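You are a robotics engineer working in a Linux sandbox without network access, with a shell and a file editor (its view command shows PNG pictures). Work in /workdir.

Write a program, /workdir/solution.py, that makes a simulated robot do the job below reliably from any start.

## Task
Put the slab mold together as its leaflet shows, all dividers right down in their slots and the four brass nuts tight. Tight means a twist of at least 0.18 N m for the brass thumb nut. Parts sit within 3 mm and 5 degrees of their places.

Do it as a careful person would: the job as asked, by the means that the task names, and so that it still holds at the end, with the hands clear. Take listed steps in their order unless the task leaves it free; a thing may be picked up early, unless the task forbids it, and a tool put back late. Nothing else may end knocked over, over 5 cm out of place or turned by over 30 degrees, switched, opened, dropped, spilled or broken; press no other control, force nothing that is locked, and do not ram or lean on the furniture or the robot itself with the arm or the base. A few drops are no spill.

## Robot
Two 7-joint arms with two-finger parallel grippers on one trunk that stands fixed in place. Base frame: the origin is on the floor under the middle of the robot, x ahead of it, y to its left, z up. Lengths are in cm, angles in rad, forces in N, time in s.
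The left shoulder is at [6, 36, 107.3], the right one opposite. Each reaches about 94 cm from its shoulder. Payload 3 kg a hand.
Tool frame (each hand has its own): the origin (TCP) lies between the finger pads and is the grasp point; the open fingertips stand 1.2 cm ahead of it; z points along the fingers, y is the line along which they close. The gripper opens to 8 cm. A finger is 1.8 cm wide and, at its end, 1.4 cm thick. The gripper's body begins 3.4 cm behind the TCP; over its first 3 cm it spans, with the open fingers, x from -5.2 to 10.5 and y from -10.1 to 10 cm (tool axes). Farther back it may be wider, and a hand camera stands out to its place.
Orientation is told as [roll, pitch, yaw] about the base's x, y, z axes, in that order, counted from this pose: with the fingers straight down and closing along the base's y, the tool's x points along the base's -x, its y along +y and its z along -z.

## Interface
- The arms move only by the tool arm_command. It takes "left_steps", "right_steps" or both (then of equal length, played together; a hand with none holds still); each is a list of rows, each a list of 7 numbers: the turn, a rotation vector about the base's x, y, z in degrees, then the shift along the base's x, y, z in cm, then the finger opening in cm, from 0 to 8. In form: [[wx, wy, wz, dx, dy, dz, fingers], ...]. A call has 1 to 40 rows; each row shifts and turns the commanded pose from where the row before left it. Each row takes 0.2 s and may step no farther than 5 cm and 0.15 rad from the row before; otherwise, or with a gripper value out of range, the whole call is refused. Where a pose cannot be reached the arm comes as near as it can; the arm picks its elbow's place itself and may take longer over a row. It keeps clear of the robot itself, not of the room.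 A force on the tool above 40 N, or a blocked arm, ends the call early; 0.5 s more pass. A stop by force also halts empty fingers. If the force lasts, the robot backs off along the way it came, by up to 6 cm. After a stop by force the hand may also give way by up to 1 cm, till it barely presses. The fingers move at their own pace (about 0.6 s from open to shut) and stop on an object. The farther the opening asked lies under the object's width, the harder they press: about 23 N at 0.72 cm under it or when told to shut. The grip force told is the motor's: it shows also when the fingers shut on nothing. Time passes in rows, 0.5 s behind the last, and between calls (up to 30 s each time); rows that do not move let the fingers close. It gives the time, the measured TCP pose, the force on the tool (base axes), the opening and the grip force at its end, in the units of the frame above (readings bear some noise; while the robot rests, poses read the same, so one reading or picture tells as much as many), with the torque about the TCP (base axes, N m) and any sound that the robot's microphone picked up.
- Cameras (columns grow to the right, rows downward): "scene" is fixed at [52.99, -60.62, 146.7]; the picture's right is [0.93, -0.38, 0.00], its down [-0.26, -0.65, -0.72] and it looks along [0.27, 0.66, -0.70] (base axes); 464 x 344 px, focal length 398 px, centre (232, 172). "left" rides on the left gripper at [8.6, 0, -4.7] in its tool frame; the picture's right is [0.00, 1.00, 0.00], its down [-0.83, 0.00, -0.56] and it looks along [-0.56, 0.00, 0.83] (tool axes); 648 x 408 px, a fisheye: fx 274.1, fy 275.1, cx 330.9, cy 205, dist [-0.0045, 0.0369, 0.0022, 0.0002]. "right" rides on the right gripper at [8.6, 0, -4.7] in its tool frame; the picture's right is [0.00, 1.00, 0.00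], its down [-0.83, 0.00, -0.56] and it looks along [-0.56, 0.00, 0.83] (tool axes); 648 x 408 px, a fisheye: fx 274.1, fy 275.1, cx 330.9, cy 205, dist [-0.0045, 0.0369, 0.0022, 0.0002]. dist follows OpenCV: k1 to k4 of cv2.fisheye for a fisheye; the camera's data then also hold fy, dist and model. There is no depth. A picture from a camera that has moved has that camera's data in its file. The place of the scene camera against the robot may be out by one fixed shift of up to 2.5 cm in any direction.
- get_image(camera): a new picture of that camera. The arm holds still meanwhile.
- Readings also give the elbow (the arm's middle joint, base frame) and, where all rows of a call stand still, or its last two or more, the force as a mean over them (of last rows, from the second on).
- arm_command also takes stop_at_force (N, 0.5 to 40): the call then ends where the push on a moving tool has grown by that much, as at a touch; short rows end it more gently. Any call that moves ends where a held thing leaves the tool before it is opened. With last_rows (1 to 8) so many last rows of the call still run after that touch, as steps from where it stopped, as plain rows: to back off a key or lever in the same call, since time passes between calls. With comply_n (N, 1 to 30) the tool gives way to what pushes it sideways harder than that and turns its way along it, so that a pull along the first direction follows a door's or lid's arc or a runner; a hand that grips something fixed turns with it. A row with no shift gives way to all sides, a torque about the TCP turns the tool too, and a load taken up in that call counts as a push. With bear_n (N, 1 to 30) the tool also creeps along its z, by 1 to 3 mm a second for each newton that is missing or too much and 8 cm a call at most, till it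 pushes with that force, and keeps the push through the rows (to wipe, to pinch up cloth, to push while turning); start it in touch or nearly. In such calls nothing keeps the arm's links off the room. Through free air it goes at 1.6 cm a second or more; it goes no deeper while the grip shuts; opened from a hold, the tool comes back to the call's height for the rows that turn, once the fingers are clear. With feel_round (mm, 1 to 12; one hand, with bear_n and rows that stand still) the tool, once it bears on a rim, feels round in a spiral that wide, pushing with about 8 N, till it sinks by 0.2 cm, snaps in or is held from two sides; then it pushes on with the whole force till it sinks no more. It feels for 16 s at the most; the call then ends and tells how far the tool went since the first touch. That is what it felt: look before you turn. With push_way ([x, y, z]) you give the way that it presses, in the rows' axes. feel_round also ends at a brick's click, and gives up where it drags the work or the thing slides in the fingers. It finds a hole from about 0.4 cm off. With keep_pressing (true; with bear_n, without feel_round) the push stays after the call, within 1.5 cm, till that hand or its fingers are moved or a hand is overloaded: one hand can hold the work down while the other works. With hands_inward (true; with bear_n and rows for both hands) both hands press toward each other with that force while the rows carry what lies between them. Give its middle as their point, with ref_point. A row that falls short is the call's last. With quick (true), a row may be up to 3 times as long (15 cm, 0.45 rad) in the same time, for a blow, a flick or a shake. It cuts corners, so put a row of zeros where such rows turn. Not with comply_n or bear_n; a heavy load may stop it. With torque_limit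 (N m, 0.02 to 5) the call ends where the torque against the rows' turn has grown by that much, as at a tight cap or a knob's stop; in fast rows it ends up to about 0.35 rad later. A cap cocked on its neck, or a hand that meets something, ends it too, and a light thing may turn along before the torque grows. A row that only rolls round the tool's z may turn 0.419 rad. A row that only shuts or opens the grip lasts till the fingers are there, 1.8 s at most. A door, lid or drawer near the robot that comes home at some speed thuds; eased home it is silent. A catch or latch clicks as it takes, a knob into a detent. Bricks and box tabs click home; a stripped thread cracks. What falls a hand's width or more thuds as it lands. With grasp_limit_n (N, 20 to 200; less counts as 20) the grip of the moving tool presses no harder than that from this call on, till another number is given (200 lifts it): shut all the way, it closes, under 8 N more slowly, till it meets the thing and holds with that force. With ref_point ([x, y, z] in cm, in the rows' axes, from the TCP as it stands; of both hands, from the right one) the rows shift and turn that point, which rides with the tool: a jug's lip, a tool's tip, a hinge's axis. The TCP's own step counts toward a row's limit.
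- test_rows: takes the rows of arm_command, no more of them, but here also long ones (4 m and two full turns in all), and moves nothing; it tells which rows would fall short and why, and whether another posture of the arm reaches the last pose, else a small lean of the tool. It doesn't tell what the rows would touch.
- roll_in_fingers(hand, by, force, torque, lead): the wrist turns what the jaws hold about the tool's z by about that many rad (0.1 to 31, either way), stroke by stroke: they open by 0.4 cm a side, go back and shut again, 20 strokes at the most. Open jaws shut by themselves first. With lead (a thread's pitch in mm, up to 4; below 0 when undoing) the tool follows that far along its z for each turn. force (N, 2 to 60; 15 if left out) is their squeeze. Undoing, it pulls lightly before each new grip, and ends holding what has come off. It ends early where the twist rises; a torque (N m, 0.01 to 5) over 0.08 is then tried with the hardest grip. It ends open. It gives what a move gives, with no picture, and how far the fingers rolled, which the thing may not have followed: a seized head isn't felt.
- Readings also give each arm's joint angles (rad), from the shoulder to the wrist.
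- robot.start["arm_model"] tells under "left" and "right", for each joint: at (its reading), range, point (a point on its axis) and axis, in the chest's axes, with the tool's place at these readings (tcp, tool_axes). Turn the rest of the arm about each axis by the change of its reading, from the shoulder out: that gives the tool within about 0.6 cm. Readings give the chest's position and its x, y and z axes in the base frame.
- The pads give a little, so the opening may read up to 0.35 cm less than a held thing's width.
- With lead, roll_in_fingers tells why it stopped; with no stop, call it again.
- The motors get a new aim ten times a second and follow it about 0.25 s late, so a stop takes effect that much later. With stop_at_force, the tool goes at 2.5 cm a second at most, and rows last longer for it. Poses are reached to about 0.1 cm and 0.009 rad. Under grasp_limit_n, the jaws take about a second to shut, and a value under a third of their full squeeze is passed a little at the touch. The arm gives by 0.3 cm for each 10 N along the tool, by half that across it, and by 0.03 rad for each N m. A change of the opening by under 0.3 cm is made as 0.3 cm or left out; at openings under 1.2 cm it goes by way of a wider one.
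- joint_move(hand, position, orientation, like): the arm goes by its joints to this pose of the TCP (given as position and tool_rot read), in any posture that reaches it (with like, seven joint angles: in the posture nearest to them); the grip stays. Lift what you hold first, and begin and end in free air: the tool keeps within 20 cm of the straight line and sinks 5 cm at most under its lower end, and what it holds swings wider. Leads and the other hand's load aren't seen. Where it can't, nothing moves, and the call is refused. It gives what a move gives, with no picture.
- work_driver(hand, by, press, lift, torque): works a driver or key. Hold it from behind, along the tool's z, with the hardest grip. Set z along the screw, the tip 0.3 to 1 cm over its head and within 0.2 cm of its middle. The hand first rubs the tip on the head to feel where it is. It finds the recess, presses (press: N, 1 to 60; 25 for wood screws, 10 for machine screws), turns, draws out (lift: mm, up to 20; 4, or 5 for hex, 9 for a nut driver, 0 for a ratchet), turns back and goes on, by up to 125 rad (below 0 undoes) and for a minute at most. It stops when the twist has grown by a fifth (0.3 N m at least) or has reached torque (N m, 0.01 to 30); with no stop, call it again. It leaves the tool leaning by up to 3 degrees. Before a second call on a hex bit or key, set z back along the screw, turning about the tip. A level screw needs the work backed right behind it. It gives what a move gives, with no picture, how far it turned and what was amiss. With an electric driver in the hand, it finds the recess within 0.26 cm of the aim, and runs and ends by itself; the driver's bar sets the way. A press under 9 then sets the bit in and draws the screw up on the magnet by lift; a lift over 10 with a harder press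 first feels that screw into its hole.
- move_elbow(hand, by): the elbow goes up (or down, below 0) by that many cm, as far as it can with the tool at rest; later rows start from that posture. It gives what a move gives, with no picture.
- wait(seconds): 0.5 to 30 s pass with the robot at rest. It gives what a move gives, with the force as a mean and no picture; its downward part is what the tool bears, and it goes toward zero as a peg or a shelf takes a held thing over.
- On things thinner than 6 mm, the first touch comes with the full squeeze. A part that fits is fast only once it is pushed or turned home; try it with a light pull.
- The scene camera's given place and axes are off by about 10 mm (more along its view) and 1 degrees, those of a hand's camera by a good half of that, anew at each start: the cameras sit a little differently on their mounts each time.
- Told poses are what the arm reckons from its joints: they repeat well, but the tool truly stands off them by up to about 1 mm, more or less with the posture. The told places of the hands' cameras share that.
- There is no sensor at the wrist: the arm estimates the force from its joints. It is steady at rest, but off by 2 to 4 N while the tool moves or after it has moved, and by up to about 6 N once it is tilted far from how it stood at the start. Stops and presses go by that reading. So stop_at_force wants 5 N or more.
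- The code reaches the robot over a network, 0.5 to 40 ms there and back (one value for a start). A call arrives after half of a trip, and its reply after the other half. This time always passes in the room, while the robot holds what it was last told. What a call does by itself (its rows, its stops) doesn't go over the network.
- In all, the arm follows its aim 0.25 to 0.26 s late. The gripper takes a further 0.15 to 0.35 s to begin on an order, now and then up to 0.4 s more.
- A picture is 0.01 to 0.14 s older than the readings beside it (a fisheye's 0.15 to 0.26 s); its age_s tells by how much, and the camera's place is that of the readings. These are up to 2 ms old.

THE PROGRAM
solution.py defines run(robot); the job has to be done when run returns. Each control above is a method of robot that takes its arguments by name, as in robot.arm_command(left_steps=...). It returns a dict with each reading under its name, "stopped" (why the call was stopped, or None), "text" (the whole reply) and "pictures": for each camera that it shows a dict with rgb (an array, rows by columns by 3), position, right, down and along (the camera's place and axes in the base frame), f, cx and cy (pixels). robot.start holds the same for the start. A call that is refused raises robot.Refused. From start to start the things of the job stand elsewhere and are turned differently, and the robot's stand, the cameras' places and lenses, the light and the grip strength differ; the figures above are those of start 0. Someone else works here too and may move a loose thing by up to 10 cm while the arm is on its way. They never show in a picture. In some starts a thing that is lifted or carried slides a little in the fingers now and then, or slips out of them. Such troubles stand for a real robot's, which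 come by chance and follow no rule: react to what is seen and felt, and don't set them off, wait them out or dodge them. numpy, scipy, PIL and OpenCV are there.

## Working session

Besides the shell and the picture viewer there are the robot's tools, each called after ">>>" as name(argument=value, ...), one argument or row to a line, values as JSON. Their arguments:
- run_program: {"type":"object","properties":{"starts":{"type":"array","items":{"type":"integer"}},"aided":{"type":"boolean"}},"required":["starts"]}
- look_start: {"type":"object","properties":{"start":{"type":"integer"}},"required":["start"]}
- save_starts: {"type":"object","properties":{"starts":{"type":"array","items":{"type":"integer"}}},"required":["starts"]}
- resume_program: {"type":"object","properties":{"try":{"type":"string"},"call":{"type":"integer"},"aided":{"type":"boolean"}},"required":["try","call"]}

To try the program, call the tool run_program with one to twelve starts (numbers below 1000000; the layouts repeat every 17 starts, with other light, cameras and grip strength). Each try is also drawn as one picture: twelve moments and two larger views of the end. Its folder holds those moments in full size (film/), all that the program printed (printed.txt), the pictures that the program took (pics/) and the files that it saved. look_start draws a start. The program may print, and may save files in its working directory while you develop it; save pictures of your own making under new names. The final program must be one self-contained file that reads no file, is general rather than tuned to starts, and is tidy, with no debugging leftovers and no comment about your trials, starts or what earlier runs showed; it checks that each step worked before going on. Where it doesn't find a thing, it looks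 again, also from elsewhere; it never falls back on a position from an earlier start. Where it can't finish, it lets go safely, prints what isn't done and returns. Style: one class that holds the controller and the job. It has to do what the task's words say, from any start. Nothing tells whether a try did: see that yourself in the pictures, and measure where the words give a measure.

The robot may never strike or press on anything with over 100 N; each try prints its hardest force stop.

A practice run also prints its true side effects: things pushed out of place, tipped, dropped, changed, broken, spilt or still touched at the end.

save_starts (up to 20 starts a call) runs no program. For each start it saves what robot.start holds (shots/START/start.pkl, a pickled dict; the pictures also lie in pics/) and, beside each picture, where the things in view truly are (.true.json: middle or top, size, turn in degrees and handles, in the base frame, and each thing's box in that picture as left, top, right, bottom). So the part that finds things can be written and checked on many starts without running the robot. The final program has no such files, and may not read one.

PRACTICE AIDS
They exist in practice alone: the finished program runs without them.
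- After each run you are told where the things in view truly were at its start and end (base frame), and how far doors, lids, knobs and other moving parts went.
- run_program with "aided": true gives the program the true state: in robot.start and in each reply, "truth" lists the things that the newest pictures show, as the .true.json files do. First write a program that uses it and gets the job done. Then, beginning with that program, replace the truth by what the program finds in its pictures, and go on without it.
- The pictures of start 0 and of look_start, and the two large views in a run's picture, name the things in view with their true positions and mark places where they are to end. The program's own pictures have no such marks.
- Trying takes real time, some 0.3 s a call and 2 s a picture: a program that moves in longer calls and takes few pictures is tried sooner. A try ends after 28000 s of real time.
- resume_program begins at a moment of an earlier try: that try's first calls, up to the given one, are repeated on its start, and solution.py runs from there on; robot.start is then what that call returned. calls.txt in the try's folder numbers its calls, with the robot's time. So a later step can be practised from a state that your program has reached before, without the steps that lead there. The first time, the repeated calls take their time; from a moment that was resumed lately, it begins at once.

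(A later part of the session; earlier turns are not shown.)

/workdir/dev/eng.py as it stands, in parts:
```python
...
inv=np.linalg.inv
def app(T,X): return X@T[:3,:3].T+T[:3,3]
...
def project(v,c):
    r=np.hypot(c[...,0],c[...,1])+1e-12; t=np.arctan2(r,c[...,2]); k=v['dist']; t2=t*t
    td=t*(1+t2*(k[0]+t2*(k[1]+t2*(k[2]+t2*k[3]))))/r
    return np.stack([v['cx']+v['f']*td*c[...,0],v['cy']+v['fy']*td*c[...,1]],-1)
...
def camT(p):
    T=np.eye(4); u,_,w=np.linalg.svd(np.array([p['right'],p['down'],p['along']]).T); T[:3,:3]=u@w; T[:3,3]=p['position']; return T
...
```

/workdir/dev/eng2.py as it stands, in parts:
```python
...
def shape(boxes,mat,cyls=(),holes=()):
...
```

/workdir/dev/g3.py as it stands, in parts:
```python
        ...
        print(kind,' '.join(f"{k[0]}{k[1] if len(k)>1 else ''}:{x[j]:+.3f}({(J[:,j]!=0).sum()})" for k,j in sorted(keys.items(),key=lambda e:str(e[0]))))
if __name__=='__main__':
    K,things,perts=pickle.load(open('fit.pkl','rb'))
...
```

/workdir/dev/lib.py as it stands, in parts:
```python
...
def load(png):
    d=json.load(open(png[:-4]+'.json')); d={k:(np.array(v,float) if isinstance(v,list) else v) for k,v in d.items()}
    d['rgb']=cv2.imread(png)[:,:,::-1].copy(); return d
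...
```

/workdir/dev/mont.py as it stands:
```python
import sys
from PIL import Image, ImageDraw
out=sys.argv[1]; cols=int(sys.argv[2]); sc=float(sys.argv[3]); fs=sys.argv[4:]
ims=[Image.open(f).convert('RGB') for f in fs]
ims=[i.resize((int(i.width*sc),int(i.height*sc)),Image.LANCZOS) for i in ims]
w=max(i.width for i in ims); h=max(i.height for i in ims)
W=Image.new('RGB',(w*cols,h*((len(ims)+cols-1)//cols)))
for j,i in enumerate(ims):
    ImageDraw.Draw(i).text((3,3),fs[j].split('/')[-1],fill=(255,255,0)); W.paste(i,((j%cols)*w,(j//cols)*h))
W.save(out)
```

```bash
cd /workdir; ls v; cat runs/006_start0/printed.txt | head -60; python3 -c "
import pickle
s=pickle.load(open('shots/0/start.pkl','rb'))
for k,v in s.items():
    if k!='pictures': print(k, str(v)[:2500])
"
```

```text
a.png
b.png
m0.png
m1.png
right to [ 45 -45 105] err [ 0.04 -0.05  0.05] [0.    0.    0.002] F [0.2, 0.7, 0.7] w 7.99 None q [0.084, -0.443, -0.297, 2.562, -0.15, 1.011, -0.108] t 3.7
left to [66  6 98] err [-0.02 -0.02  0.06] [ 0.003  0.002 -0.   ] F [-1.1, -0.3, 0.8] w 7.99 None q [0.225, 0.473, 0.281, 1.667, -0.152, 1.026, 0.555] t 6.6
left to [70  6 90] err [-0.02  0.07 -0.05] [0.002 0.    0.   ] F [-0.8, -2.0, 1.0] w 7.99 None q [0.243, 0.686, 0.243, 1.534, -0.19, 0.944, 0.543] t 9.5
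left to [74  6 88] err [ 0.03 -0.11  0.18] [-0.006 -0.003 -0.   ] F [0.0, -2.4, 2.1] w 7.99 None q [0.271, 1.087, 0.253, 0.833, -0.115, 1.473, 0.44] t 12.1
left to [72 14 88] err [-0.09  0.09 -0.24] [ 0.006 -0.001 -0.002] F [-1.1, -2.2, 0.4] w 7.99 None q [0.045, 0.698, 0.332, 1.6, -0.281, 0.892, -0.216] t 15.6
left to [70  0 90] err [0.17 0.14 0.01] [-0.002 -0.001  0.009] F [0.0, -1.8, -0.4] w 7.99 None q [0.426, 0.768, 0.112, 1.372, -0.093, 1.004, 1.176] t 19.8
left to [76 12 88] err [ 0.01 -0.18 -0.1 ] [-0.007  0.003 -0.009] F [-1.1, -0.5, -0.5] w 7.99 None q [-0.002, 0.881, 0.471, 1.323, -0.41, 1.033, -1.049] t 25.7
left to [72 16 88] err [-0.06  0.04  0.11] [-0.004  0.005  0.007] F [-2.0, -3.5, -0.4] w 7.99 None q [0.243, 0.555, 0.047, 1.909, -0.335, 0.365, 0.581] t 30.6
left to [72 20 92] err [-0.06 -0.14 -0.09] [-0.003 -0.004 -0.009] F [-2.9, -1.3, -1.4] w 7.99 None q [-0.213, 0.586, 0.445, 1.744, 0.15, 0.806, 0.047] t 33.6
left to [72 12 92] err [0.   0.23 0.01] [0.005 0.002 0.009] F [0.2, -1.0, -0.1] w 7.99 None q [0.328, 0.731, 0.133, 1.372, -0.431, 1.236, 0.625] t 37.6
left to [73 26 86] err [ 0.04 -0.19  0.  ] [-0.004 -0.002 -0.005] F [-2.6, -2.4, 0.6] w 7.99 None q [-0.047, 0.663, 0.225, 1.689, -0.187, 0.808, 0.257] t 40.9
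left to [75 26 84] err [-0.01  0.09  0.05] [ 0.002 -0.004  0.005] F [0.3, -1.8, 2.2] w 7.99 None q [-0.026, 0.846, 0.22, 1.382, -0.159, 1.103, 0.223] t 43.3
left to [78 24 85] err [ 0.06 -0.08 -0.03] [-0.005 -0.002 -0.002] F [-1.1, -0.4, 0.8] w 7.99 None q [0.206, 0.827, -0.054, 1.403, 0.056, 0.911, 1.705] t 49.0
left to [75 25 85] err [-0.01  0.03  0.09] [-0.001  0.003 -0.007] F [-0.2, -2.2, -0.3] w 7.99 None q [0.154, 0.724, 0.003, 1.585, -0.002, 0.836, 1.374] t 51.7
left to [79 30 86] err [ 0.05 -0.01 -0.04] [0.003 0.005 0.01 ] F [-1.5, -0.6, 0.6] w 7.99 None q [0.14, 0.824, -0.077, 1.381, 0.066, 0.946, 1.63] t 54.4
left to [66 19 84] err [0.03 0.11 0.01] [-0.003 -0.006 -0.005] F [-1.5, -1.2, 0.4] w 7.99 None q [0.023, 0.564, 0.258, 1.934, -0.22, 0.665, 0.412] t 59.2
left to [62 17 83] err [-0.03 -0.08 -0.06] [-0.002  0.004 -0.002] F [0.1, -2.1, 1.7] w 7.99 None q [0.024, 0.597, 0.286, 1.88, -0.005, 0.899, 0.632] t 62.1
left to [66 29 80] err [0.03 0.08 0.06] [-0.002  0.002  0.005] F [-0.7, 0.7, 0.6] w 7.99 None q [-0.093, 0.6, 0.204, 1.993, -0.209, 0.569, 0.258] t 65.2
left to [72 38 80] err [ 0.03 -0.03 -0.01] [-0.002  0.    -0.001] F [-2.9, -0.2, 0.1] w 7.99 None q [-0.176, 0.675, 0.115, 1.998, -0.291, 0.127, 0.185] t 68.1
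left to [74 39 81] err [-0.04  0.02 -0.01] [ 0.005  0.003 -0.002] F [-2.2, -1.9, 0.6] w 7.99 None q [-0.218, 0.761, 0.197, 1.66, -0.208, 0.744, 0.079] t 70.9
left to [60 30 95] err [-0.05 -0.03  0.  ] [ 0.    -0.004  0.   ] F [-0.6, -2.3, 0.2] w 4.0 None q [-0.236, 0.154, 0.351, 2.225, -0.075, 0.771, 0.164] t 74.5
left to [60 30 95] err [ 0.11  0.   -0.01] [-0.    -0.002 -0.002] F [-2.2, -2.5, 0.7] w 1.8 None q [-0.236, 0.159, 0.349, 2.217, -0.077, 0.775, 0.162] t 77.3
left to [60 30 95] err [ 0.   -0.03 -0.01] [-0.    -0.002 -0.002] F [-2.3, -2.2, 0.8] w 0.0 None q [-0.236, 0.155, 0.351, 2.222, -0.075, 0.775, 0.164] t 80.0
left to [ 50  40 100] err [-0.03 -0.02  0.07] [-0.009 -0.     0.003] F [1.3, -1.6, -0.4] w 7.99 None q [-0.328, -0.229, 0.234, 2.515, 0.082, 0.852, -0.152] t 83.3
right to [ 60 -20 100] err [-0.06 -0.18  0.05] [ 0.    -0.002  0.002] F [-0.7, 0.6, 0.8] w 7.99 None q [0.312, 0.119, -0.03, 2.11, 0.005, 0.913, 0.281] t 86.6
right to [ 66 -20  92] err [-0.02  0.11  0.01] [ 0.     0.003 -0.009] F [-0.7, 0.6, -0.5] w 7.99 None q [0.293, 0.4, -0.031, 1.932, 0.017, 0.813, 0.258] t 88.6
right to [ 70 -14  88] err [ 0.02 -0.03 -0.01] [0.    0.002 0.   ] F [0.7, 0.3, 0.3] w 7.99 None q [0.372, 0.614, -0.047, 1.693, 0.038, 0.838, 0.307] t 91.4
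right to [ 71 -14  87] err [ 0.04 -0.05 -0.02] [-0.004  0.001  0.006] F [0.0, -1.1, 0.0] w 7.99 None q [0.55, 0.675, -0.262, 1.642, 0.211, 0.852, 1.419] t 95.8
right to [ 71 -20  86] err [ 0.02 -0.05 -0.06] [ 0.     0.    -0.002] F [0.7, 0.3, -0.1] w 7.99 None q [0.536, 0.658, -0.333, 1.726, 0.281, 0.805, 1.644] t 98.6
right to [ 71 -24  87] err [-0.04  0.01  0.03] [ 0.003 -0.002  0.007] F [-1.7, 0.7, 0.8] w 7.99 None q [-0.01, 0.595, 0.213, 1.773, -0.164, 0.787, -1.121] t 105.7
right to [ 71 -31  84] err [0.12 0.05 0.01] [ 0.     0.005 -0.005] F [-0.4, 0.5, 0.0] w 7.99 None q [-0.117, 0.634, 0.211, 1.798, -0.187, 0.735, -1.337] t 109.1
right to [ 70 -25  86] err [-0.06 -0.04 -0.04] [-0.006 -0.     0.004] F [-0.6, -0.5, 1.8] w 7.99 None q [-0.024, 0.524, 0.188, 2.007, 0.108, 0.4, -0.668] t 113.5
right to [64 -2 84] err [ 0.04 -0.11 -0.03] [ 0.006 -0.    -0.005] F [-1.0, 0.2, -0.6] w 7.99 None q [0.489, 0.668, 0.044, 1.719, -0.031, 0.752, -0.059] t 117.1
right to [72  0 90] err [-0.03  0.02  0.05] [-0.004  0.001  0.001] F [-1.5, 0.1, 0.9] w 7.99 None q [0.483, 0.833, 0.024, 1.251, -0.024, 1.059, -0.012] t 120.0
right to [72  0 92] err [-0.19 -0.03 -0.38] [ 0.021 -0.069  0.102] F [0.7, -0.8, 0.8] w 7.99 None q [0.45, 1.216, 0.056, 0.485, 0.065, 1.695, 0.372] t 123.2
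right to [72  0 92] err [ 0.   -0.04  0.04] [-0.    -0.003 -0.005] F [-0.1, -0.4, 1.0] w 7.99 None q [0.593, 0.658, -0.091, 1.607, -0.222, 0.585, 0.703] t 126.7
right to [72  0 92] err [-0.06  0.06 -0.07] [0.002 0.005 0.004] F [-0.6, 1.5, 1.9] w 7.99 None q [0.625, 1.012, -0.101, 0.874, -0.206, 1.452, 0.604] t 129.7
right to [ 62 -15 100] err [ 0.04 -0.06 -0.11] [ 0.002 -0.002  0.   ] F [-0.2, -0.1, 0.8] w 7.99 None q [0.407, 0.222, -0.052, 1.974, 0.014, 0.944, 0.347] t 133.2
right to [ 62  -8 100] err [-0.01 -0.05  0.15] [-0.005 -0.     0.002] F [-0.2, -0.1, 0.4] w 7.99 None q [0.318, 0.304, 0.159, 1.852, -0.063, 0.993, -1.068] t 136.5
left to [62 22 90] err [ 0.   -0.04 -0.05] [0.005 0.007 0.004] F [-0.7, -0.6, 2.2] w 7.99 None q [-0.105, 0.347, 0.356, 2.107, -0.187, 0.724, 0.379] t 138.6
right to [62 -4 94] err [ 0.01 -0.02  0.06] [-0.    -0.009 -0.004] F [-1.2, 0.2, 2.2] w 7.99 None q [-0.019, 0.422, 0.461, 2.011, 0.976, 0.658, -1.965] t 140.5
left to [62 22 90] err [ 0.    0.02 -0.06] [ 0.002 -0.    -0.005] F [-0.9, -1.7, 1.5] w 7.99 None q [-0.365, 0.394, 0.621, 2.107, -0.342, 0.737, -1.1] t 145.4
right to [62 -4 94] err [ 0.   -0.05 -0.04] [0.002 0.003 0.006] F [-1.2, -0.1, 2.4] w 7.99 None q [-0.021, 0.426, 0.457, 2.004, 0.965, 0.675, -1.957] t 146.1
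left to [62 22 90] err [ 0.04 -0.02 -0.03] [ 0.002 -0.    -0.001] F [-0.3, -1.2, -0.2] w 0.0 None q [-0.361, 0.396, 0.62, 2.105, -0.342, 0.738, -1.094] t 148.9
right to [62 -4 94] err [-0.01 -0.05  0.  ] [ 0.002  0.001 -0.003] F [-0.8, -0.2, 1.1] w 7.99 None q [-0.021, 0.424, 0.459, 2.007, 0.972, 0.668, -1.955] t 149.6
left to [62 22 90] err [0.01 0.01 0.  ] [-0.003  0.002 -0.   ] F [-1.4, -1.6, 0.1] w 0.0 None q [-0.628, 0.511, 0.902, 2.089, -0.557, 0.801, -2.525] t 154.5
right to [62 -4 94] err [-0.01 -0.04  0.  ] [ 0.002  0.001 -0.003] F [-0.8, 0.3, 1.7] w 7.99 None q [-0.021, 0.424, 0.459, 2.007, 0.972, 0.668, -1.955] t 155.2
stopped None
text time: 0.0
left_position: [47.71, 32.46, 107.98]
left_tool_rot: [0.003, 0.0, 0.0]
left_ft_force: [0.0, 0.0, 0.0]
left_moment: [0.0, 0.0, 0.0]
left_grip_width: 7.99
left_gripper_force: 0.1
left_joint angles: [-0.019, -0.4, 0.098, 2.463, 0.04, 1.079, 0.052]
left_elbow: [1.3, 35.11, 139.58]
right_position: [53.6, -10.73, 102.99]
right_tool_rot: [0.0, 0.0, 0.002]
right_ft_force: [0.0, 0.0, 0.0]
right_moment: [0.0, 0.0, 0.0]
right_grip_width: 7.99
right_gripper_force: 0.0
right_joint angles: [0.415, 0.017, 0.073, 2.159, -0.002, 0.965, 0.489]
right_elbow: [13.79, -31.91, 138.8]
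chest position: [0.0, -0.01, 107.29]
chest axes: [[1.0, 0.0004, 0.0], [-0.0004, 1.0, 0.0], [0.0, 0.0, 1.0]]
time 0.0
left_position [47.71, 32.46, 107.98]
left_tool_rot [0.003, 0.0, 0.0]
left_ft_force [0.0, 0.0, 0.0]
left_moment [0.0, 0.0, 0.0]
left_grip_width 7.99
left_gripper_force 0.1
left_joint angles [-0.019, -0.4, 0.098, 2.463, 0.04, 1.079, 0.052]
left_elbow [1.3, 35.11, 139.58]
right_position [53.6, -10.73, 102.99]
right_tool_rot [0.0, 0.0, 0.002]
right_ft_force [0.0, 0.0, 0.0]
right_moment [0.0, 0.0, 0.0]
right_grip_width 7.99
right_gripper_force 0.0
right_joint angles [0.415, 0.017, 0.073, 2.159, -0.002, 0.965, 0.489]
right_elbow [13.79, -31.91, 138.8]
chest position [0.0, -0.01, 107.29]
chest axes [[1.0, 0.0004, 0.0], [-0.0004, 1.0, 0.0], [0.0, 0.0, 1.0]]
arm_model {'left': {'at': [-0.01868, -0.39951, 0.09721, 2.46231, 0.03962, 1.07809, 0.05166], 'range': [[-2.86234, 2.86234], [-1.72788, 1.72788], [-2.86234, 2.86234], [0.10472, 3.03687], [-2.86234, 2.86234], [-0.57596, 3.12414], [-3.64774, 2.07694]], 'point': [[6.0, 36.0, 0.0], [6.0, 36.0, 0.0], [-6.29, 35.77, 29.11], [1.29, 35.11, 32.31], [38.95, 32.85, 21.39], [38.95, 32.85, 21.39], [47.73, 32.42, 10.68]], 'axis': [[0.0, 0.0, -1.0], [-0.0186, 0.9998, 0.0], [0.389, 0.0073, -0.9212], [0.0708, 0.9968, 0.0377], [-0.8797, 0.0446, 0.4734], [0.0521, 0.9986, 0.0028], [0.0003, -0.0028, 1.0]], 'slides': [False, False, False, False, False, False, False], 'tcp': [47.73, 32.45, 0.68], 'tool_axes': [[-1.0, 0.0004, 0.0003], [0.0004, 1.0, 0.0028], [-0.0003, 0.0028, -1.0]]}, 'right': {'at': [0.41469, 0.01745, 0.07313, 2.15862, -0.00175, 0.96534, 0.48799], 'range': [[-2.86234, 2.86234], [-1.72788, 1.72788], [-2.86234, 2.86234], [0.10472, 3.03687], [-2.86234, 2.86234], [-0.57596, 3.12414], [-3.64774, 2.07694]], 'point': [[6.0, -36.0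, 0.0], [6.0, -36.0, 0.0], [6.5, -35.78, 31.6], [13.79, -31.91, 31.45], [45.82, -14.9, 16.39], [45.82, -14.9, 16.39], [53.6, -10.76, 5.7]], 'axis': [[0.0, 0.0, 1.0], [-0.4029, 0.9152, 0.0], [0.0159, 0.007, 0.9999], [-0.4686, 0.8834, 0.0013], [0.7262, 0.3861, -0.5689], [-0.4695, 0.8829, -0.0002], [0.0004, 0.0, -1.0]], 'slides': [False, False, False, False, False, False, False], 'tcp': [53.6, -10.76, -4.3], 'tool_axes': [[-1.0, -0.0008, -0.0004], [-0.0008, 1.0, 0.0], [0.0004, 0.0, -1.0]]}}
```

```bash
cd /workdir; cat > dev/lay.py <<'EOF'
import json,glob,numpy as np,cv2
def layout(i):
    out=[]
    for f in glob.glob(f'/workdir/shots/{i}/pics/*.true.json'):
        for t in json.load(open(f))['things']:
            if not any(t['name']==o['name'] and t['centre']==o['centre'] for o in out): out.append(t)
    return out
if __name__=='__main__':
    ims=[]; S=4
    for i in range(17):
        im=np.full((50*S+20,105*S,3),235,np.uint8)
        px=lambda p:(int((70-p[1])*S),int((102-p[0])*S))
        L=layout(i)
        for t in sorted(L,key=lambda t:-t['size'][0]*t['size'][1]):
            a=np.radians(t['yaw']); R=np.array([[np.cos(a),-np.sin(a)],[np.sin(a),np.cos(a)]])
            c=[np.array(t['centre'][:2])+R@(np.array(t['size'][:2])*s/2) for s in np.array([(1,1),(1,-1),(-1,-1),(-1,1)])]
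            n=t['name']; col=(40,60,120) if 'wall' in n else (200,100,0) if 'long div' in n else (0,170,220) if 'cross' in n or 'nut' in n else (150,150,150)
            cv2.polylines(im,[np.int32([px(p) for p in c])],True,col,1,cv2.LINE_AA)
        for y in (36,-36): cv2.circle(im,px((6,y)),int(78.5*S),(0,200,0),1)
        cv2.line(im,px((56.5,70)),px((56.5,-35)),(0,0,0)); cv2.putText(im,str(i),(3,15),0,.5,(0,0,255))
        cv2.rectangle(im,(0,0),(im.shape[1]-1,im.shape[0]-1),(0,0,0))
        ims.append(im)
        print(i,sorted({t['name'] for t in L}) if i==0 else '',[(t['name'][:7],t['centre'][:2],t['yaw']) for t in L if 'wall' in t['name'] or 'base' in t['name']], [t['centre'][:2] for t in L if 'nut' in t['name']])
    ims.append(ims[0]*0)
    cv2.imwrite('/workdir/v/lay.png',np.vstack([np.hstack(ims[k:k+3]) for k in range(0,18,3)]))
EOF
python3 dev/lay.py; python3 dev/mont.py v/m0.png 3 0.7 runs/006_start0/pics/{005,008,037,045,056,066}_left.png runs/006_start0/pics/{086,093,104}_right.png
```

```text
0 ['brass thumb nut', 'cross divider', 'divider holder', 'long divider', 'long mold wall', 'purple soap wedge', 'short mold wall'] [('long mo', [83.0, 24.2], 3.0), ('short m', [63.7, -2.0], 125.0), ('long mo', [81.7, 28.8], -2.0), ('short m', [63.9, 18.7], -67.0)] [[72.1, 40.1], [65.7, 29.4], [77.1, 35.8], [85.8, 33.9]]
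1  [('long mo', [82.5, 34.9], 6.0), ('short m', [68.3, 9.8], -82.0), ('long mo', [81.0, 40.3], 0.0), ('short m', [64.3, 23.2], 129.0)] [[61.4, 43.0], [67.6, 46.6], [76.3, 46.7], [88.0, 50.7]]
2  [('long mo', [80.1, 26.6], 0.0), ('short m', [63.6, -6.6], 64.0), ('long mo', [81.8, 30.3], 0.0), ('short m', [63.0, 17.9], 68.0)] [[66.3, 38.8], [62.0, 33.9], [84.1, 41.6], [92.6, 39.2]]
3  [('long mo', [70.4, 23.8], -180.0), ('short m', [66.5, 0.9], -86.0), ('long mo', [75.6, 30.4], 8.0), ('short m', [67.6, -14.7], -93.0)] [[59.5, 33.9], [73.4, 38.4], [84.0, 41.1], [92.4, 26.0]]
4  [('long mo', [78.3, 24.2], 4.0), ('short m', [65.5, 5.4], -113.0), ('long mo', [84.4, 29.7], -2.0), ('short m', [59.2, 19.6], 85.0)] [[69.6, 35.3], [64.1, 35.5], [83.0, 38.0], [92.4, 36.8]]
5  [('long mo', [79.4, 23.2], -4.0), ('short m', [65.6, -2.3], 84.0), ('long mo', [78.1, 29.6], -3.0), ('short m', [63.3, 13.7], 58.0)] [[62.2, 34.0], [74.0, 36.6], [68.3, 36.1], [93.6, 32.0]]
6  [('long mo', [88.7, 23.4], 2.0), ('short m', [60.5, -7.7], -83.0), ('long mo', [87.7, 29.1], -1.0), ('short m', [63.0, 10.9], 96.0)] [[61.2, 38.0], [72.7, 23.7], [74.6, 39.7], [71.8, 31.9]]
7  [('long mo', [81.9, 22.9], 1.0), ('short m', [63.0, -10.8], -106.0), ('long mo', [79.3, 27.0], -1.0), ('short m', [64.6, 12.4], -62.0)] [[62.2, 35.4], [76.1, 38.3], [86.2, 32.7], [86.3, 39.7]]
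8  [('long mo', [87.5, 25.7], 1.0), ('short m', [67.3, -6.0], 103.0), ('long mo', [81.1, 30.8], 2.0), ('short m', [64.5, 14.4], -135.0)] [[66.5, 39.0], [63.0, 23.2], [76.7, 39.5], [90.9, 42.8]]
9  [('long mo', [79.1, 24.3], 1.0), ('short m', [90.8, -21.3], 84.0), ('long mo', [82.3, 29.0], 5.0), ('short m', [66.0, 13.1], 78.0)] [[65.6, 33.3], [73.7, 34.4], [81.4, 33.7], [87.3, 40.3]]
10  [('long mo', [84.0, 23.7], -3.0), ('short m', [64.2, -5.2], 34.0), ('long mo', [93.1, 38.9], 63.0), ('short m', [63.6, 12.8], -56.0)] [[62.9, 26.0], [72.2, 35.9], [76.4, 28.5], [78.7, 34.4]]
11  [('long mo', [80.6, 25.0], -9.0), ('short m', [66.3, -14.2], 77.0), ('long mo', [79.2, 31.0], -2.0), ('short m', [63.9, 18.8], -84.0)] [[70.6, 36.4], [75.3, 36.3], [80.5, 36.8], [92.3, 38.5]]
12  [('long mo', [76.9, 25.5], -2.0), ('short m', [58.2, 16.4], -89.0), ('long mo', [81.0, 30.3], 0.0), ('short m', [64.1, 8.8], -62.0)] [[65.4, 35.0], [82.1, 41.0], [77.2, 34.9], [92.6, 37.3]]
13  [('long mo', [72.6, 25.5], -173.0), ('short m', [63.6, -15.9], -73.0), ('long mo', [85.6, 31.7], 3.0), ('short m', [63.5, 17.1], 149.0)] [[64.7, 32.3], [64.5, 38.9], [81.8, 38.2], [91.8, 38.1]]
14  [('long mo', [78.3, 25.3], 1.0), ('short m', [65.5, -20.4], 110.0), ('long mo', [82.5, 29.3], -1.0), ('short m', [63.3, 13.3], 145.0)] [[65.0, 36.6], [71.1, 35.1], [79.3, 35.4], [91.2, 36.0]]
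15  [('long mo', [81.7, 24.9], -5.0), ('short m', [63.7, -3.8], -101.0), ('long mo', [77.3, 31.5], 4.0), ('short m', [64.6, 12.6], -124.0)] [[64.4, 37.8], [64.0, 25.0], [78.1, 40.9], [88.4, 39.3]]
16  [('long mo', [80.8, 24.6], 10.0), ('short m', [65.4, -12.4], 102.0), ('long mo', [81.0, 30.3], 0.0), ('short m', [62.6, 4.6], 97.0)] [[62.1, 24.0], [73.8, 38.2], [83.8, 41.1], [78.8, 35.2]]
```

View /workdir/v/lay.png

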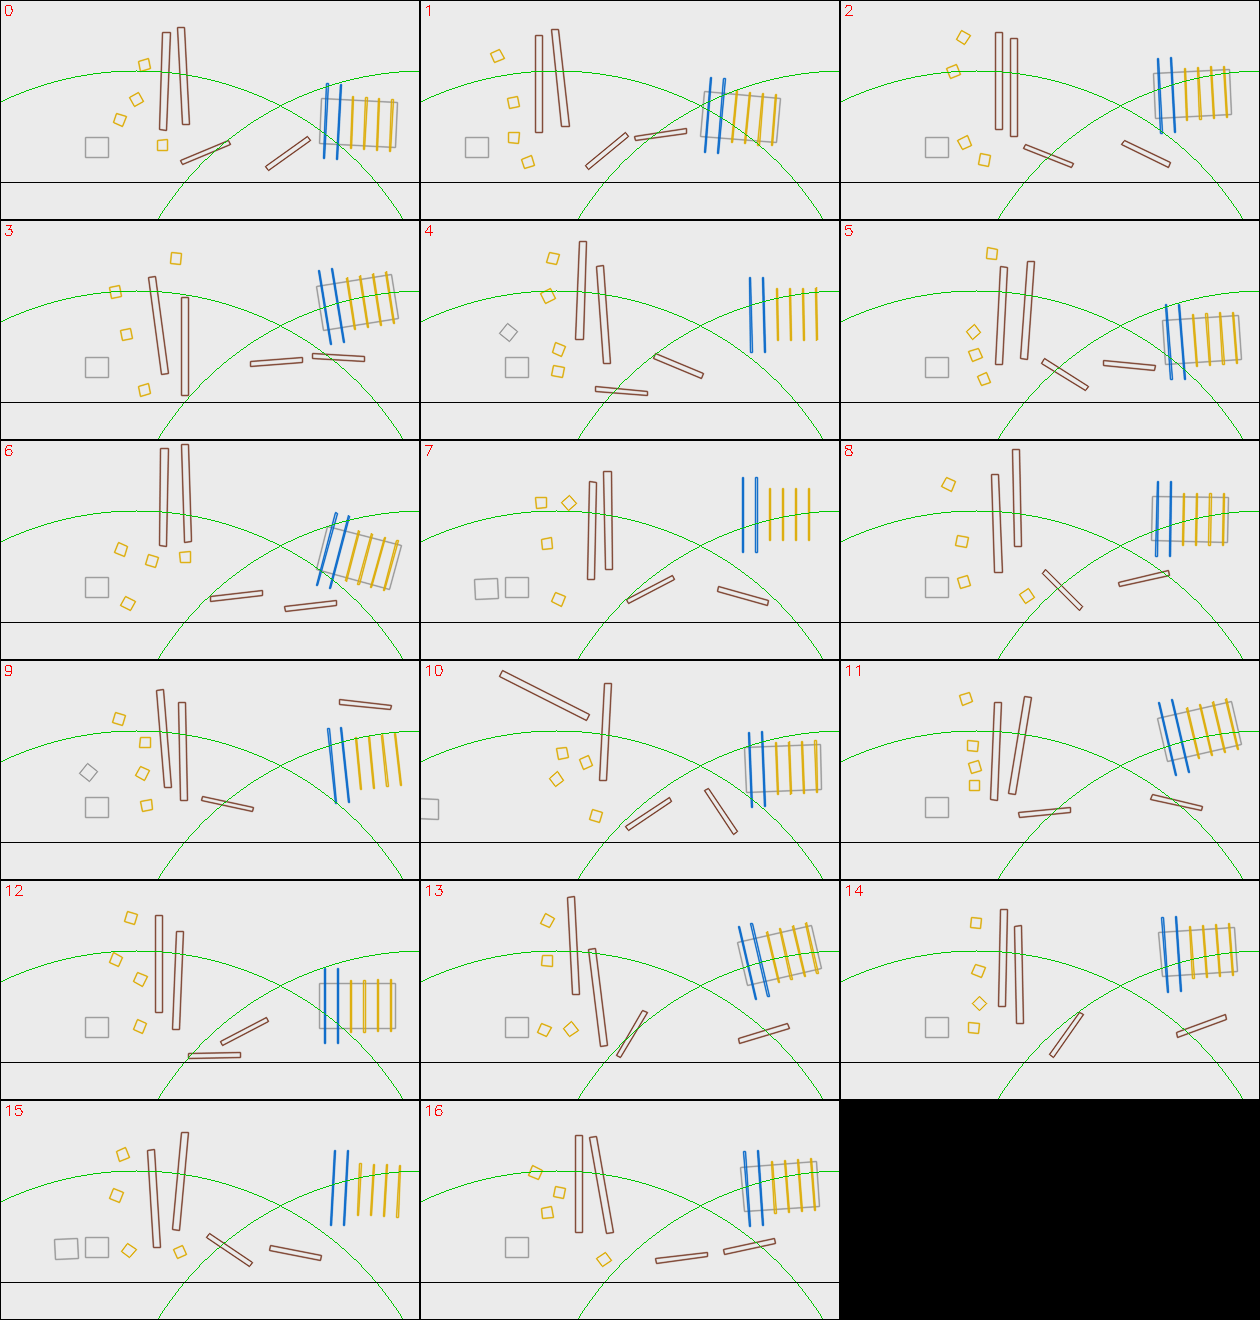

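View /workdir/v/m0.png

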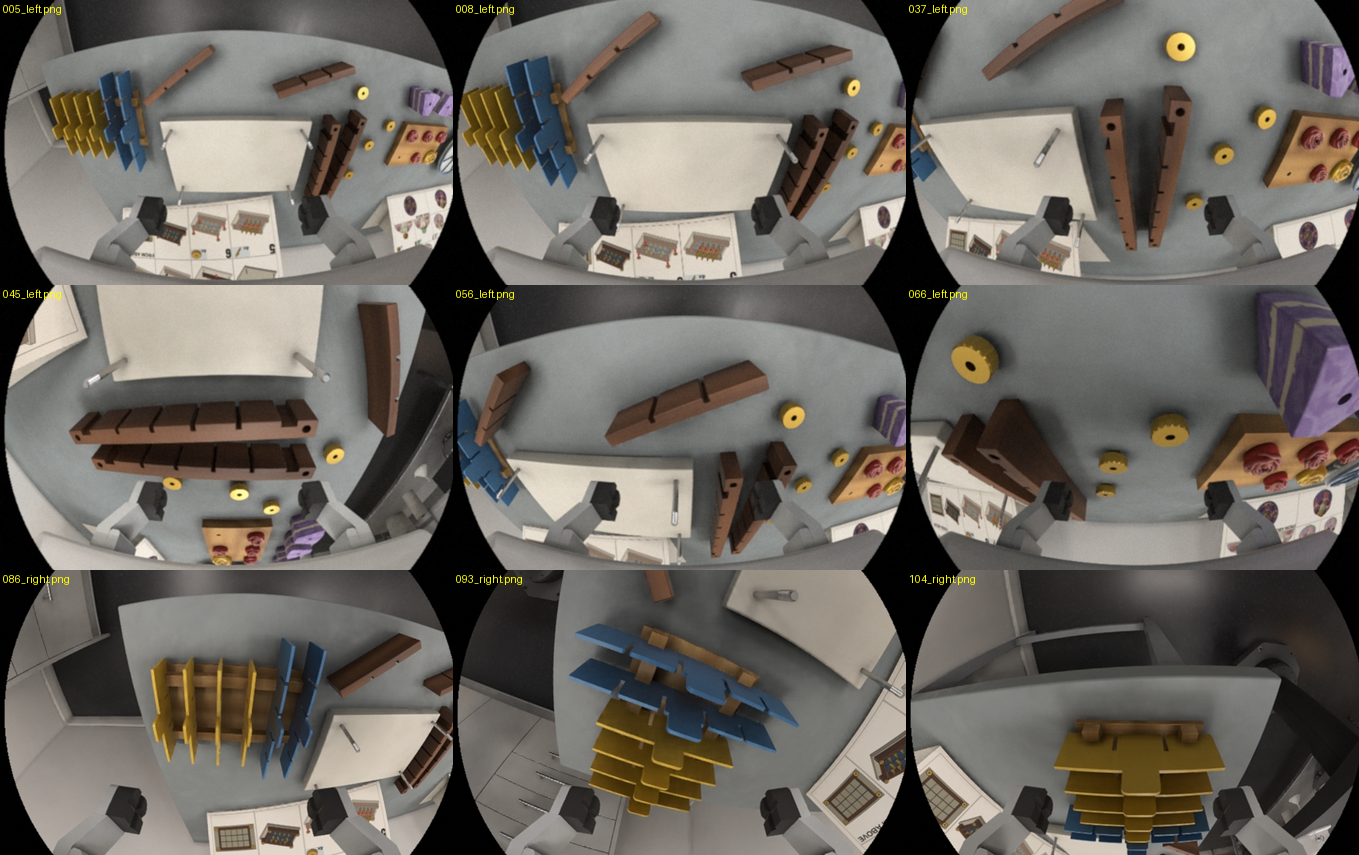

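```bash
cd /workdir; cat > /tmp/t.py <<'EOF'
import sys; sys.path.insert(0,'/workdir/dev')
from eng import *
import pickle
D=pickle.load(open('/workdir/runs/006_start0/D.pkl','rb'))
for d in D[:34]:
    v=d['pic']; C=camT(v); out=[]
    for X in ([80,6.8,76.2],[77,14,76.2],[66,8,74],[60,-14,74]):
        u=project(v,app(inv(C),np.array(X,float))).astype(int)
        out.append(v['rgb'][u[1]-2:u[1]+3,u[0]-2:u[0]+3].reshape(-1,3).mean(0).astype(int).tolist() if 40<u[0]<600 and 5<u[1]<275 else None)
    print(d['hand'],d['read'][d['hand']+'_position'],d['read'][d['hand']+'_tool_rot'],out)
print(D[0]['pic'].keys())
EOF
python3 /tmp/t.py; tail -c 1500 runs/005_start0/printed.txt; grep -h -m2 -A6 test_rows runs/00*/printed.txt | head -30; head -5 runs/006_start0/calls.txt | cut -c1-250
```

```text
left [65.97, 6.02, 98.05] [0.002, 0.0, 0.0] [[220, 212, 196], [211, 202, 188], [146, 148, 146], [137, 141, 138]]
left [69.97, 6.08, 89.95] [0.002, 0.0, 0.0] [[209, 200, 185], [202, 193, 179], [148, 150, 147], [131, 135, 132]]
left [74.02, 5.96, 88.01] [-0.004, 0.26, 0.0] [None, [183, 175, 162], [136, 138, 136], [129, 131, 129]]
left [71.93, 14.09, 87.79] [0.005, 0.004, -0.696] [None, [232, 222, 207], [154, 156, 155], [137, 140, 137]]
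left [70.14, 0.05, 90.01] [-0.003, 0.0, 0.614] [[190, 182, 168], None, [135, 137, 135], None]
left [76.0, 11.81, 87.92] [-0.002, -0.007, -1.576] [[236, 225, 209], [249, 240, 223], [165, 168, 166], None]
left [71.94, 16.0, 88.07] [-0.002, -0.342, 0.005] [[214, 205, 189], [212, 203, 188], [136, 139, 137], None]
left [71.96, 19.91, 91.9] [-0.35, -0.004, -0.007] [[200, 192, 177], [199, 191, 176], [129, 131, 130], [123, 126, 122]]
left [72.01, 12.23, 91.99] [0.354, 0.002, 0.009] [[210, 202, 186], [195, 187, 173], [143, 145, 143], None]
left [73.05, 25.92, 86.0] [0.0, -0.002, -0.004] [[208, 199, 184], [196, 187, 173], [132, 135, 132], None]
left [75.0, 26.11, 84.01] [0.002, 0.171, 0.005] [[199, 189, 175], [196, 188, 174], [142, 144, 141], None]
left [78.07, 23.93, 84.97] [-0.002, 0.005, 1.569] [None, [214, 205, 191], None, None]
left [75.01, 25.03, 85.09] [0.004, 0.002, 1.22] [None, [200, 190, 176], None, None]
left [79.03, 30.0, 85.96] [0.003, -0.004, 1.578] [None, None, None, None]
left [66.03, 19.04, 83.99] [-0.005, -0.004, -0.005] [None, None, [130, 133, 130], None]
left [61.98, 16.96, 83.04] [-0.002, 0.264, 0.349] [None, None, [124, 126, 124], None]
left [66.03, 29.07, 80.05] [-0.002, 0.002, 0.007] [None, None, [133, 135, 132], None]
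left [72.0, 37.98, 79.95] [0.0, -0.349, 0.002] [None, [217, 209, 196], None, None]
left [73.98, 39.02, 81.03] [0.005, 0.0, -0.001] [None, None, None, None]
left [60.0, 29.97, 95.01] [0.0, -0.002, -0.002] [None, [215, 206, 190], [136, 139, 137], None]
left [60.11, 30.0, 94.99] [0.0, -0.002, -0.002] [None, [218, 210, 194], [137, 140, 137], None]
left [60.0, 29.97, 94.99] [0.0, -0.002, -0.002] [None, [220, 211, 195], [139, 141, 138], None]
right [66.01, -19.96, 91.98] [0.0, 0.003, -0.009] [[205, 193, 178], [210, 199, 183], [129, 129, 126], [119, 120, 117]]
right [70.0, -14.05, 87.99] [0.002, 0.002, 0.0] [[170, 160, 147], [184, 174, 159], [109, 110, 107], [115, 116, 114]]
right [71.04, -14.06, 86.98] [-0.002, -0.003, -1.215] [None, None, None, [120, 120, 117]]
right [70.95, -20.01, 86.07] [0.0, 0.0, -1.571] [None, None, None, [60, 71, 83]]
right [70.97, -23.98, 87.02] [-0.002, -0.004, 1.398] [None, None, None, [106, 106, 104]]
right [71.1, -30.94, 83.99] [0.005, 0.0, 1.531] [None, None, None, None]
right [69.94, -25.04, 85.96] [-0.005, -0.258, 0.703] [None, None, [78, 56, 45], [95, 95, 93]]
right [64.01, -2.07, 84.0] [0.005, -0.002, 0.606] [None, None, [109, 110, 106], [110, 111, 108]]
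right [71.97, 0.01, 90.1] [-0.005, 0.002, 0.525] [[168, 158, 145], [167, 157, 145], [112, 112, 109], None]
right [71.82, -0.04, 91.64] [0.018, 0.279, 0.108] [None, [167, 158, 145], [117, 117, 114], [120, 120, 117]]
right [71.98, -0.03, 92.01] [0.0, -0.349, -0.003] [[162, 153, 140], [149, 140, 128], None, None]
right [71.98, 0.04, 91.91] [-0.347, 0.004, 0.004] [[183, 172, 158], [171, 161, 148], [120, 120, 117], [116, 117, 113]]
dict_keys(['position', 'right', 'down', 'along', 'f', 'cx', 'cy', 'fy', 'dist', 'model', 'age_s', 'rgb'])
 -4.    0.8   1.5 115.8]]
left to [73.1 18.  88. ] err [-0.  -0.1 -0. ] [0. 0. 0.] F [-2.3, -1.4, -1.0] w 4.0 None q [0.318, 0.67, -0.065, 1.597, 0.052, 0.885, 0.237] t 118.9
left to [76 18 88] err [ 0.   0.  -0.1] [-0. -0. -0.] F [-1.6, -3.0, 0.5] w 0.0 None q [0.3, 0.754, -0.061, 1.45, 0.054, 0.937, 0.216] t 120.1
left to [76 18 81] err [-0.  -0.   0.1] [-0. -0.  0.] F [-0.6, -0.6, 0.4] w 0.0 None q [0.295, 0.871, -0.056, 1.435, 0.059, 0.838, 0.222] t 121.2
left to [76 18 88] err [ 0.   0.  -0.1] [0. 0. 0.] F [-1.2, -1.8, -0.6] w 0.0 None q [0.297, 0.754, -0.059, 1.45, 0.051, 0.939, 0.225] t 122.4
left to [69.   6.8 90. ] err [0.  0.1 0. ] [0. 0. 0.] F [-1.4, -0.6, 1.5] w 0.0 None q [0.485, 0.632, -0.063, 1.604, 0.047, 0.906, 0.407] t 124.6
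left to [68.5  6.8 90. ] err [-0.1 -0.2  0.1] [-0.  0. -0.] F [-1.4, -1.1, 0.9] w 0.0 None q [0.714, 0.646, -0.328, 1.62, 0.25, 0.916, 1.864] t 128.8
left to [68.5  6.8 75.7] err [0. 0. 0.] [-0.  0. -0.] F [-1.2, 0.3, -0.3] w 0.0 None q [0.66, 0.906, -0.257, 1.569, 0.318, 0.709, 1.822] t 135.1
left to [76.   6.8 75.7] err [-0.3 -0.2 -0.1] [ 0.  0. -0.] F [-9.0, -1.7, 2.4] w 0.0 None q [0.571, 1.126, -0.26, 1.143, 0.293, 0.911, 1.841] t 139.4
left to [70.   6.8 92. ] err [ 0.2  0.2 -0. ] [ 0. -0.  0.] F [-1.4, -1.6, -2.1] w 0.0 None q [0.686, 0.663, -0.325, 1.538, 0.23, 0.979, 1.868] t 141.1
left to [65.   6.8 92. ] err [-0.1  0.1  0. ] [0. 0. 0.] F [-0.7, -0.7, 2.4] w 0.0 None q [0.503, 0.496, -0.049, 1.775, 0.026, 0.873, 0.447] t 144.4
1 3.7 s arm_command
2 6.6 s arm_command
3 8.1 s wait
4 8.1 s get_image
5 9.5 s arm_command
```

```bash
cd /workdir; cat > solution.py <<'EOF'
import numpy as np, pickle, time
from scipy.spatial.transform import Rotation
DOWN=np.diag([-1.,1,-1,1])
def pose(p=(0,0,0),r=(0,0,0)):
    T=np.eye(4); T[:3,:3]=Rotation.from_rotvec(r).as_matrix(); T[:3,3]=p; return T
def tool(p,yaw,lean=0,roll=0): return pose(p,(0,0,np.radians(yaw)))@pose(r=(np.radians(roll),0,0))@pose(r=(0,np.radians(lean),0))@DOWN
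SIDE={'left':1,'right':-1}
class B:
    def __init__(s,r):
        s.r=r; s.now=r.start; s.aim={h:s.at(h) for h in SIDE}
    def at(s,h):
        T=np.eye(4); T[:3,:3]=Rotation.from_euler('xyz',s.now[h+'_tool_rot']).as_matrix(); T[:3,3]=s.now[h+'_position']; return T@DOWN
    def attitude(s,h,T):
        z=-T[:3,2]; a=np.cross([0,0,1],z); tilt=a*np.arccos(np.clip(z[2],-1,1))/max(np.linalg.norm(a),1e-9)
        R=pose(r=-tilt)@T@DOWN; mid=np.arctan2(T[1,3]-36*SIDE[h],T[0,3]-6)-np.radians(50)*SIDE[h]
        return np.r_[T[:3,3],tilt,mid+(np.arctan2(R[1,0],R[0,0])-mid+np.pi)%(2*np.pi)-np.pi]
    def rows(s,h,A,G,w):
        a,b=s.attitude(h,A),s.attitude(h,G); d=b-a
        n=int(max(np.linalg.norm(d[:3])/4,(np.linalg.norm(d[3:6])+abs(d[6]))/.14))+1
        P=[pose(x[:3],x[3:6])@pose(r=(0,0,x[6])) for x in np.linspace(a,b,n+1)]
        return [[*np.degrees(Rotation.from_matrix(q[:3,:3]@p[:3,:3].T).as_rotvec()),*(q-p)[:3,3],w] for p,q in zip(P,P[1:])]
    def move(s,h,G,w=8):
        rows=np.array(s.rows(h,s.aim[h],G,w)).tolist()
        for i in range(0,len(rows),40): s.now=s.r.arm_command(**{h+'_steps':rows[i:i+40]})
        s.aim[h]=G; T=s.at(h); e=np.linalg.norm((T-G)[:3,3])
        print(h,G[:3,3],'err %.2f'%e,s.now['stopped'],s.now[h+'_joint angles'],s.now['time'])
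        if e>.6 or s.now['stopped']: s.aim[h]=T; print(s.now['text'][:400])
def run(robot):
    b=B(robot); D=[]; t0=time.time()
    def shot(h,T):
        b.move(h,T); b.now=robot.wait(seconds=.7); v=robot.get_image(camera=h)['pictures'][h]
        D.append(dict(hand=h,read={k:x for k,x in b.now.items() if k!='pictures'},pic=v))
    for h,s in SIDE.items(): b.move(h,tool((48,44*s,102),0))
    for h,s,ys in (('right',-1,(-26,-15,-4,7)),('left',1,(44,32,20,8))):
        for x,yy in ((62,ys),(80,ys[::-1])):
            for y in yy: shot(h,tool((x,y,94),-175*s,28))
        y=6.8 if h=='left' else 0
        for T in (tool((74,y+6*s,92),-90*s,0),tool((72,y,92),0,-20),tool((68,y,90),0,10),tool((72,y,90),60*s,0)): shot(h,T)
        b.move(h,tool((48,44*s,102),0))
    r=robot.test_rows(left_steps=[[0,0,0,30,0,-10,8],[0,0,0,20,0,0,8],[0,0,0,-20,0,0,8]]); print({k:v for k,v in r.items() if k!='pictures'})
    r=robot.test_rows(left_steps=[[0,0,0,20,0,-10,8],[0,0,170,0,0,0,8]]); print({k:v for k,v in r.items() if k!='pictures'})
    pickle.dump(D,open('D.pkl','wb')); print('real',time.time()-t0)
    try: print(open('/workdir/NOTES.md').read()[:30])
    except Exception as e: print(repr(e))
EOF
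```

```text
(no output)
```

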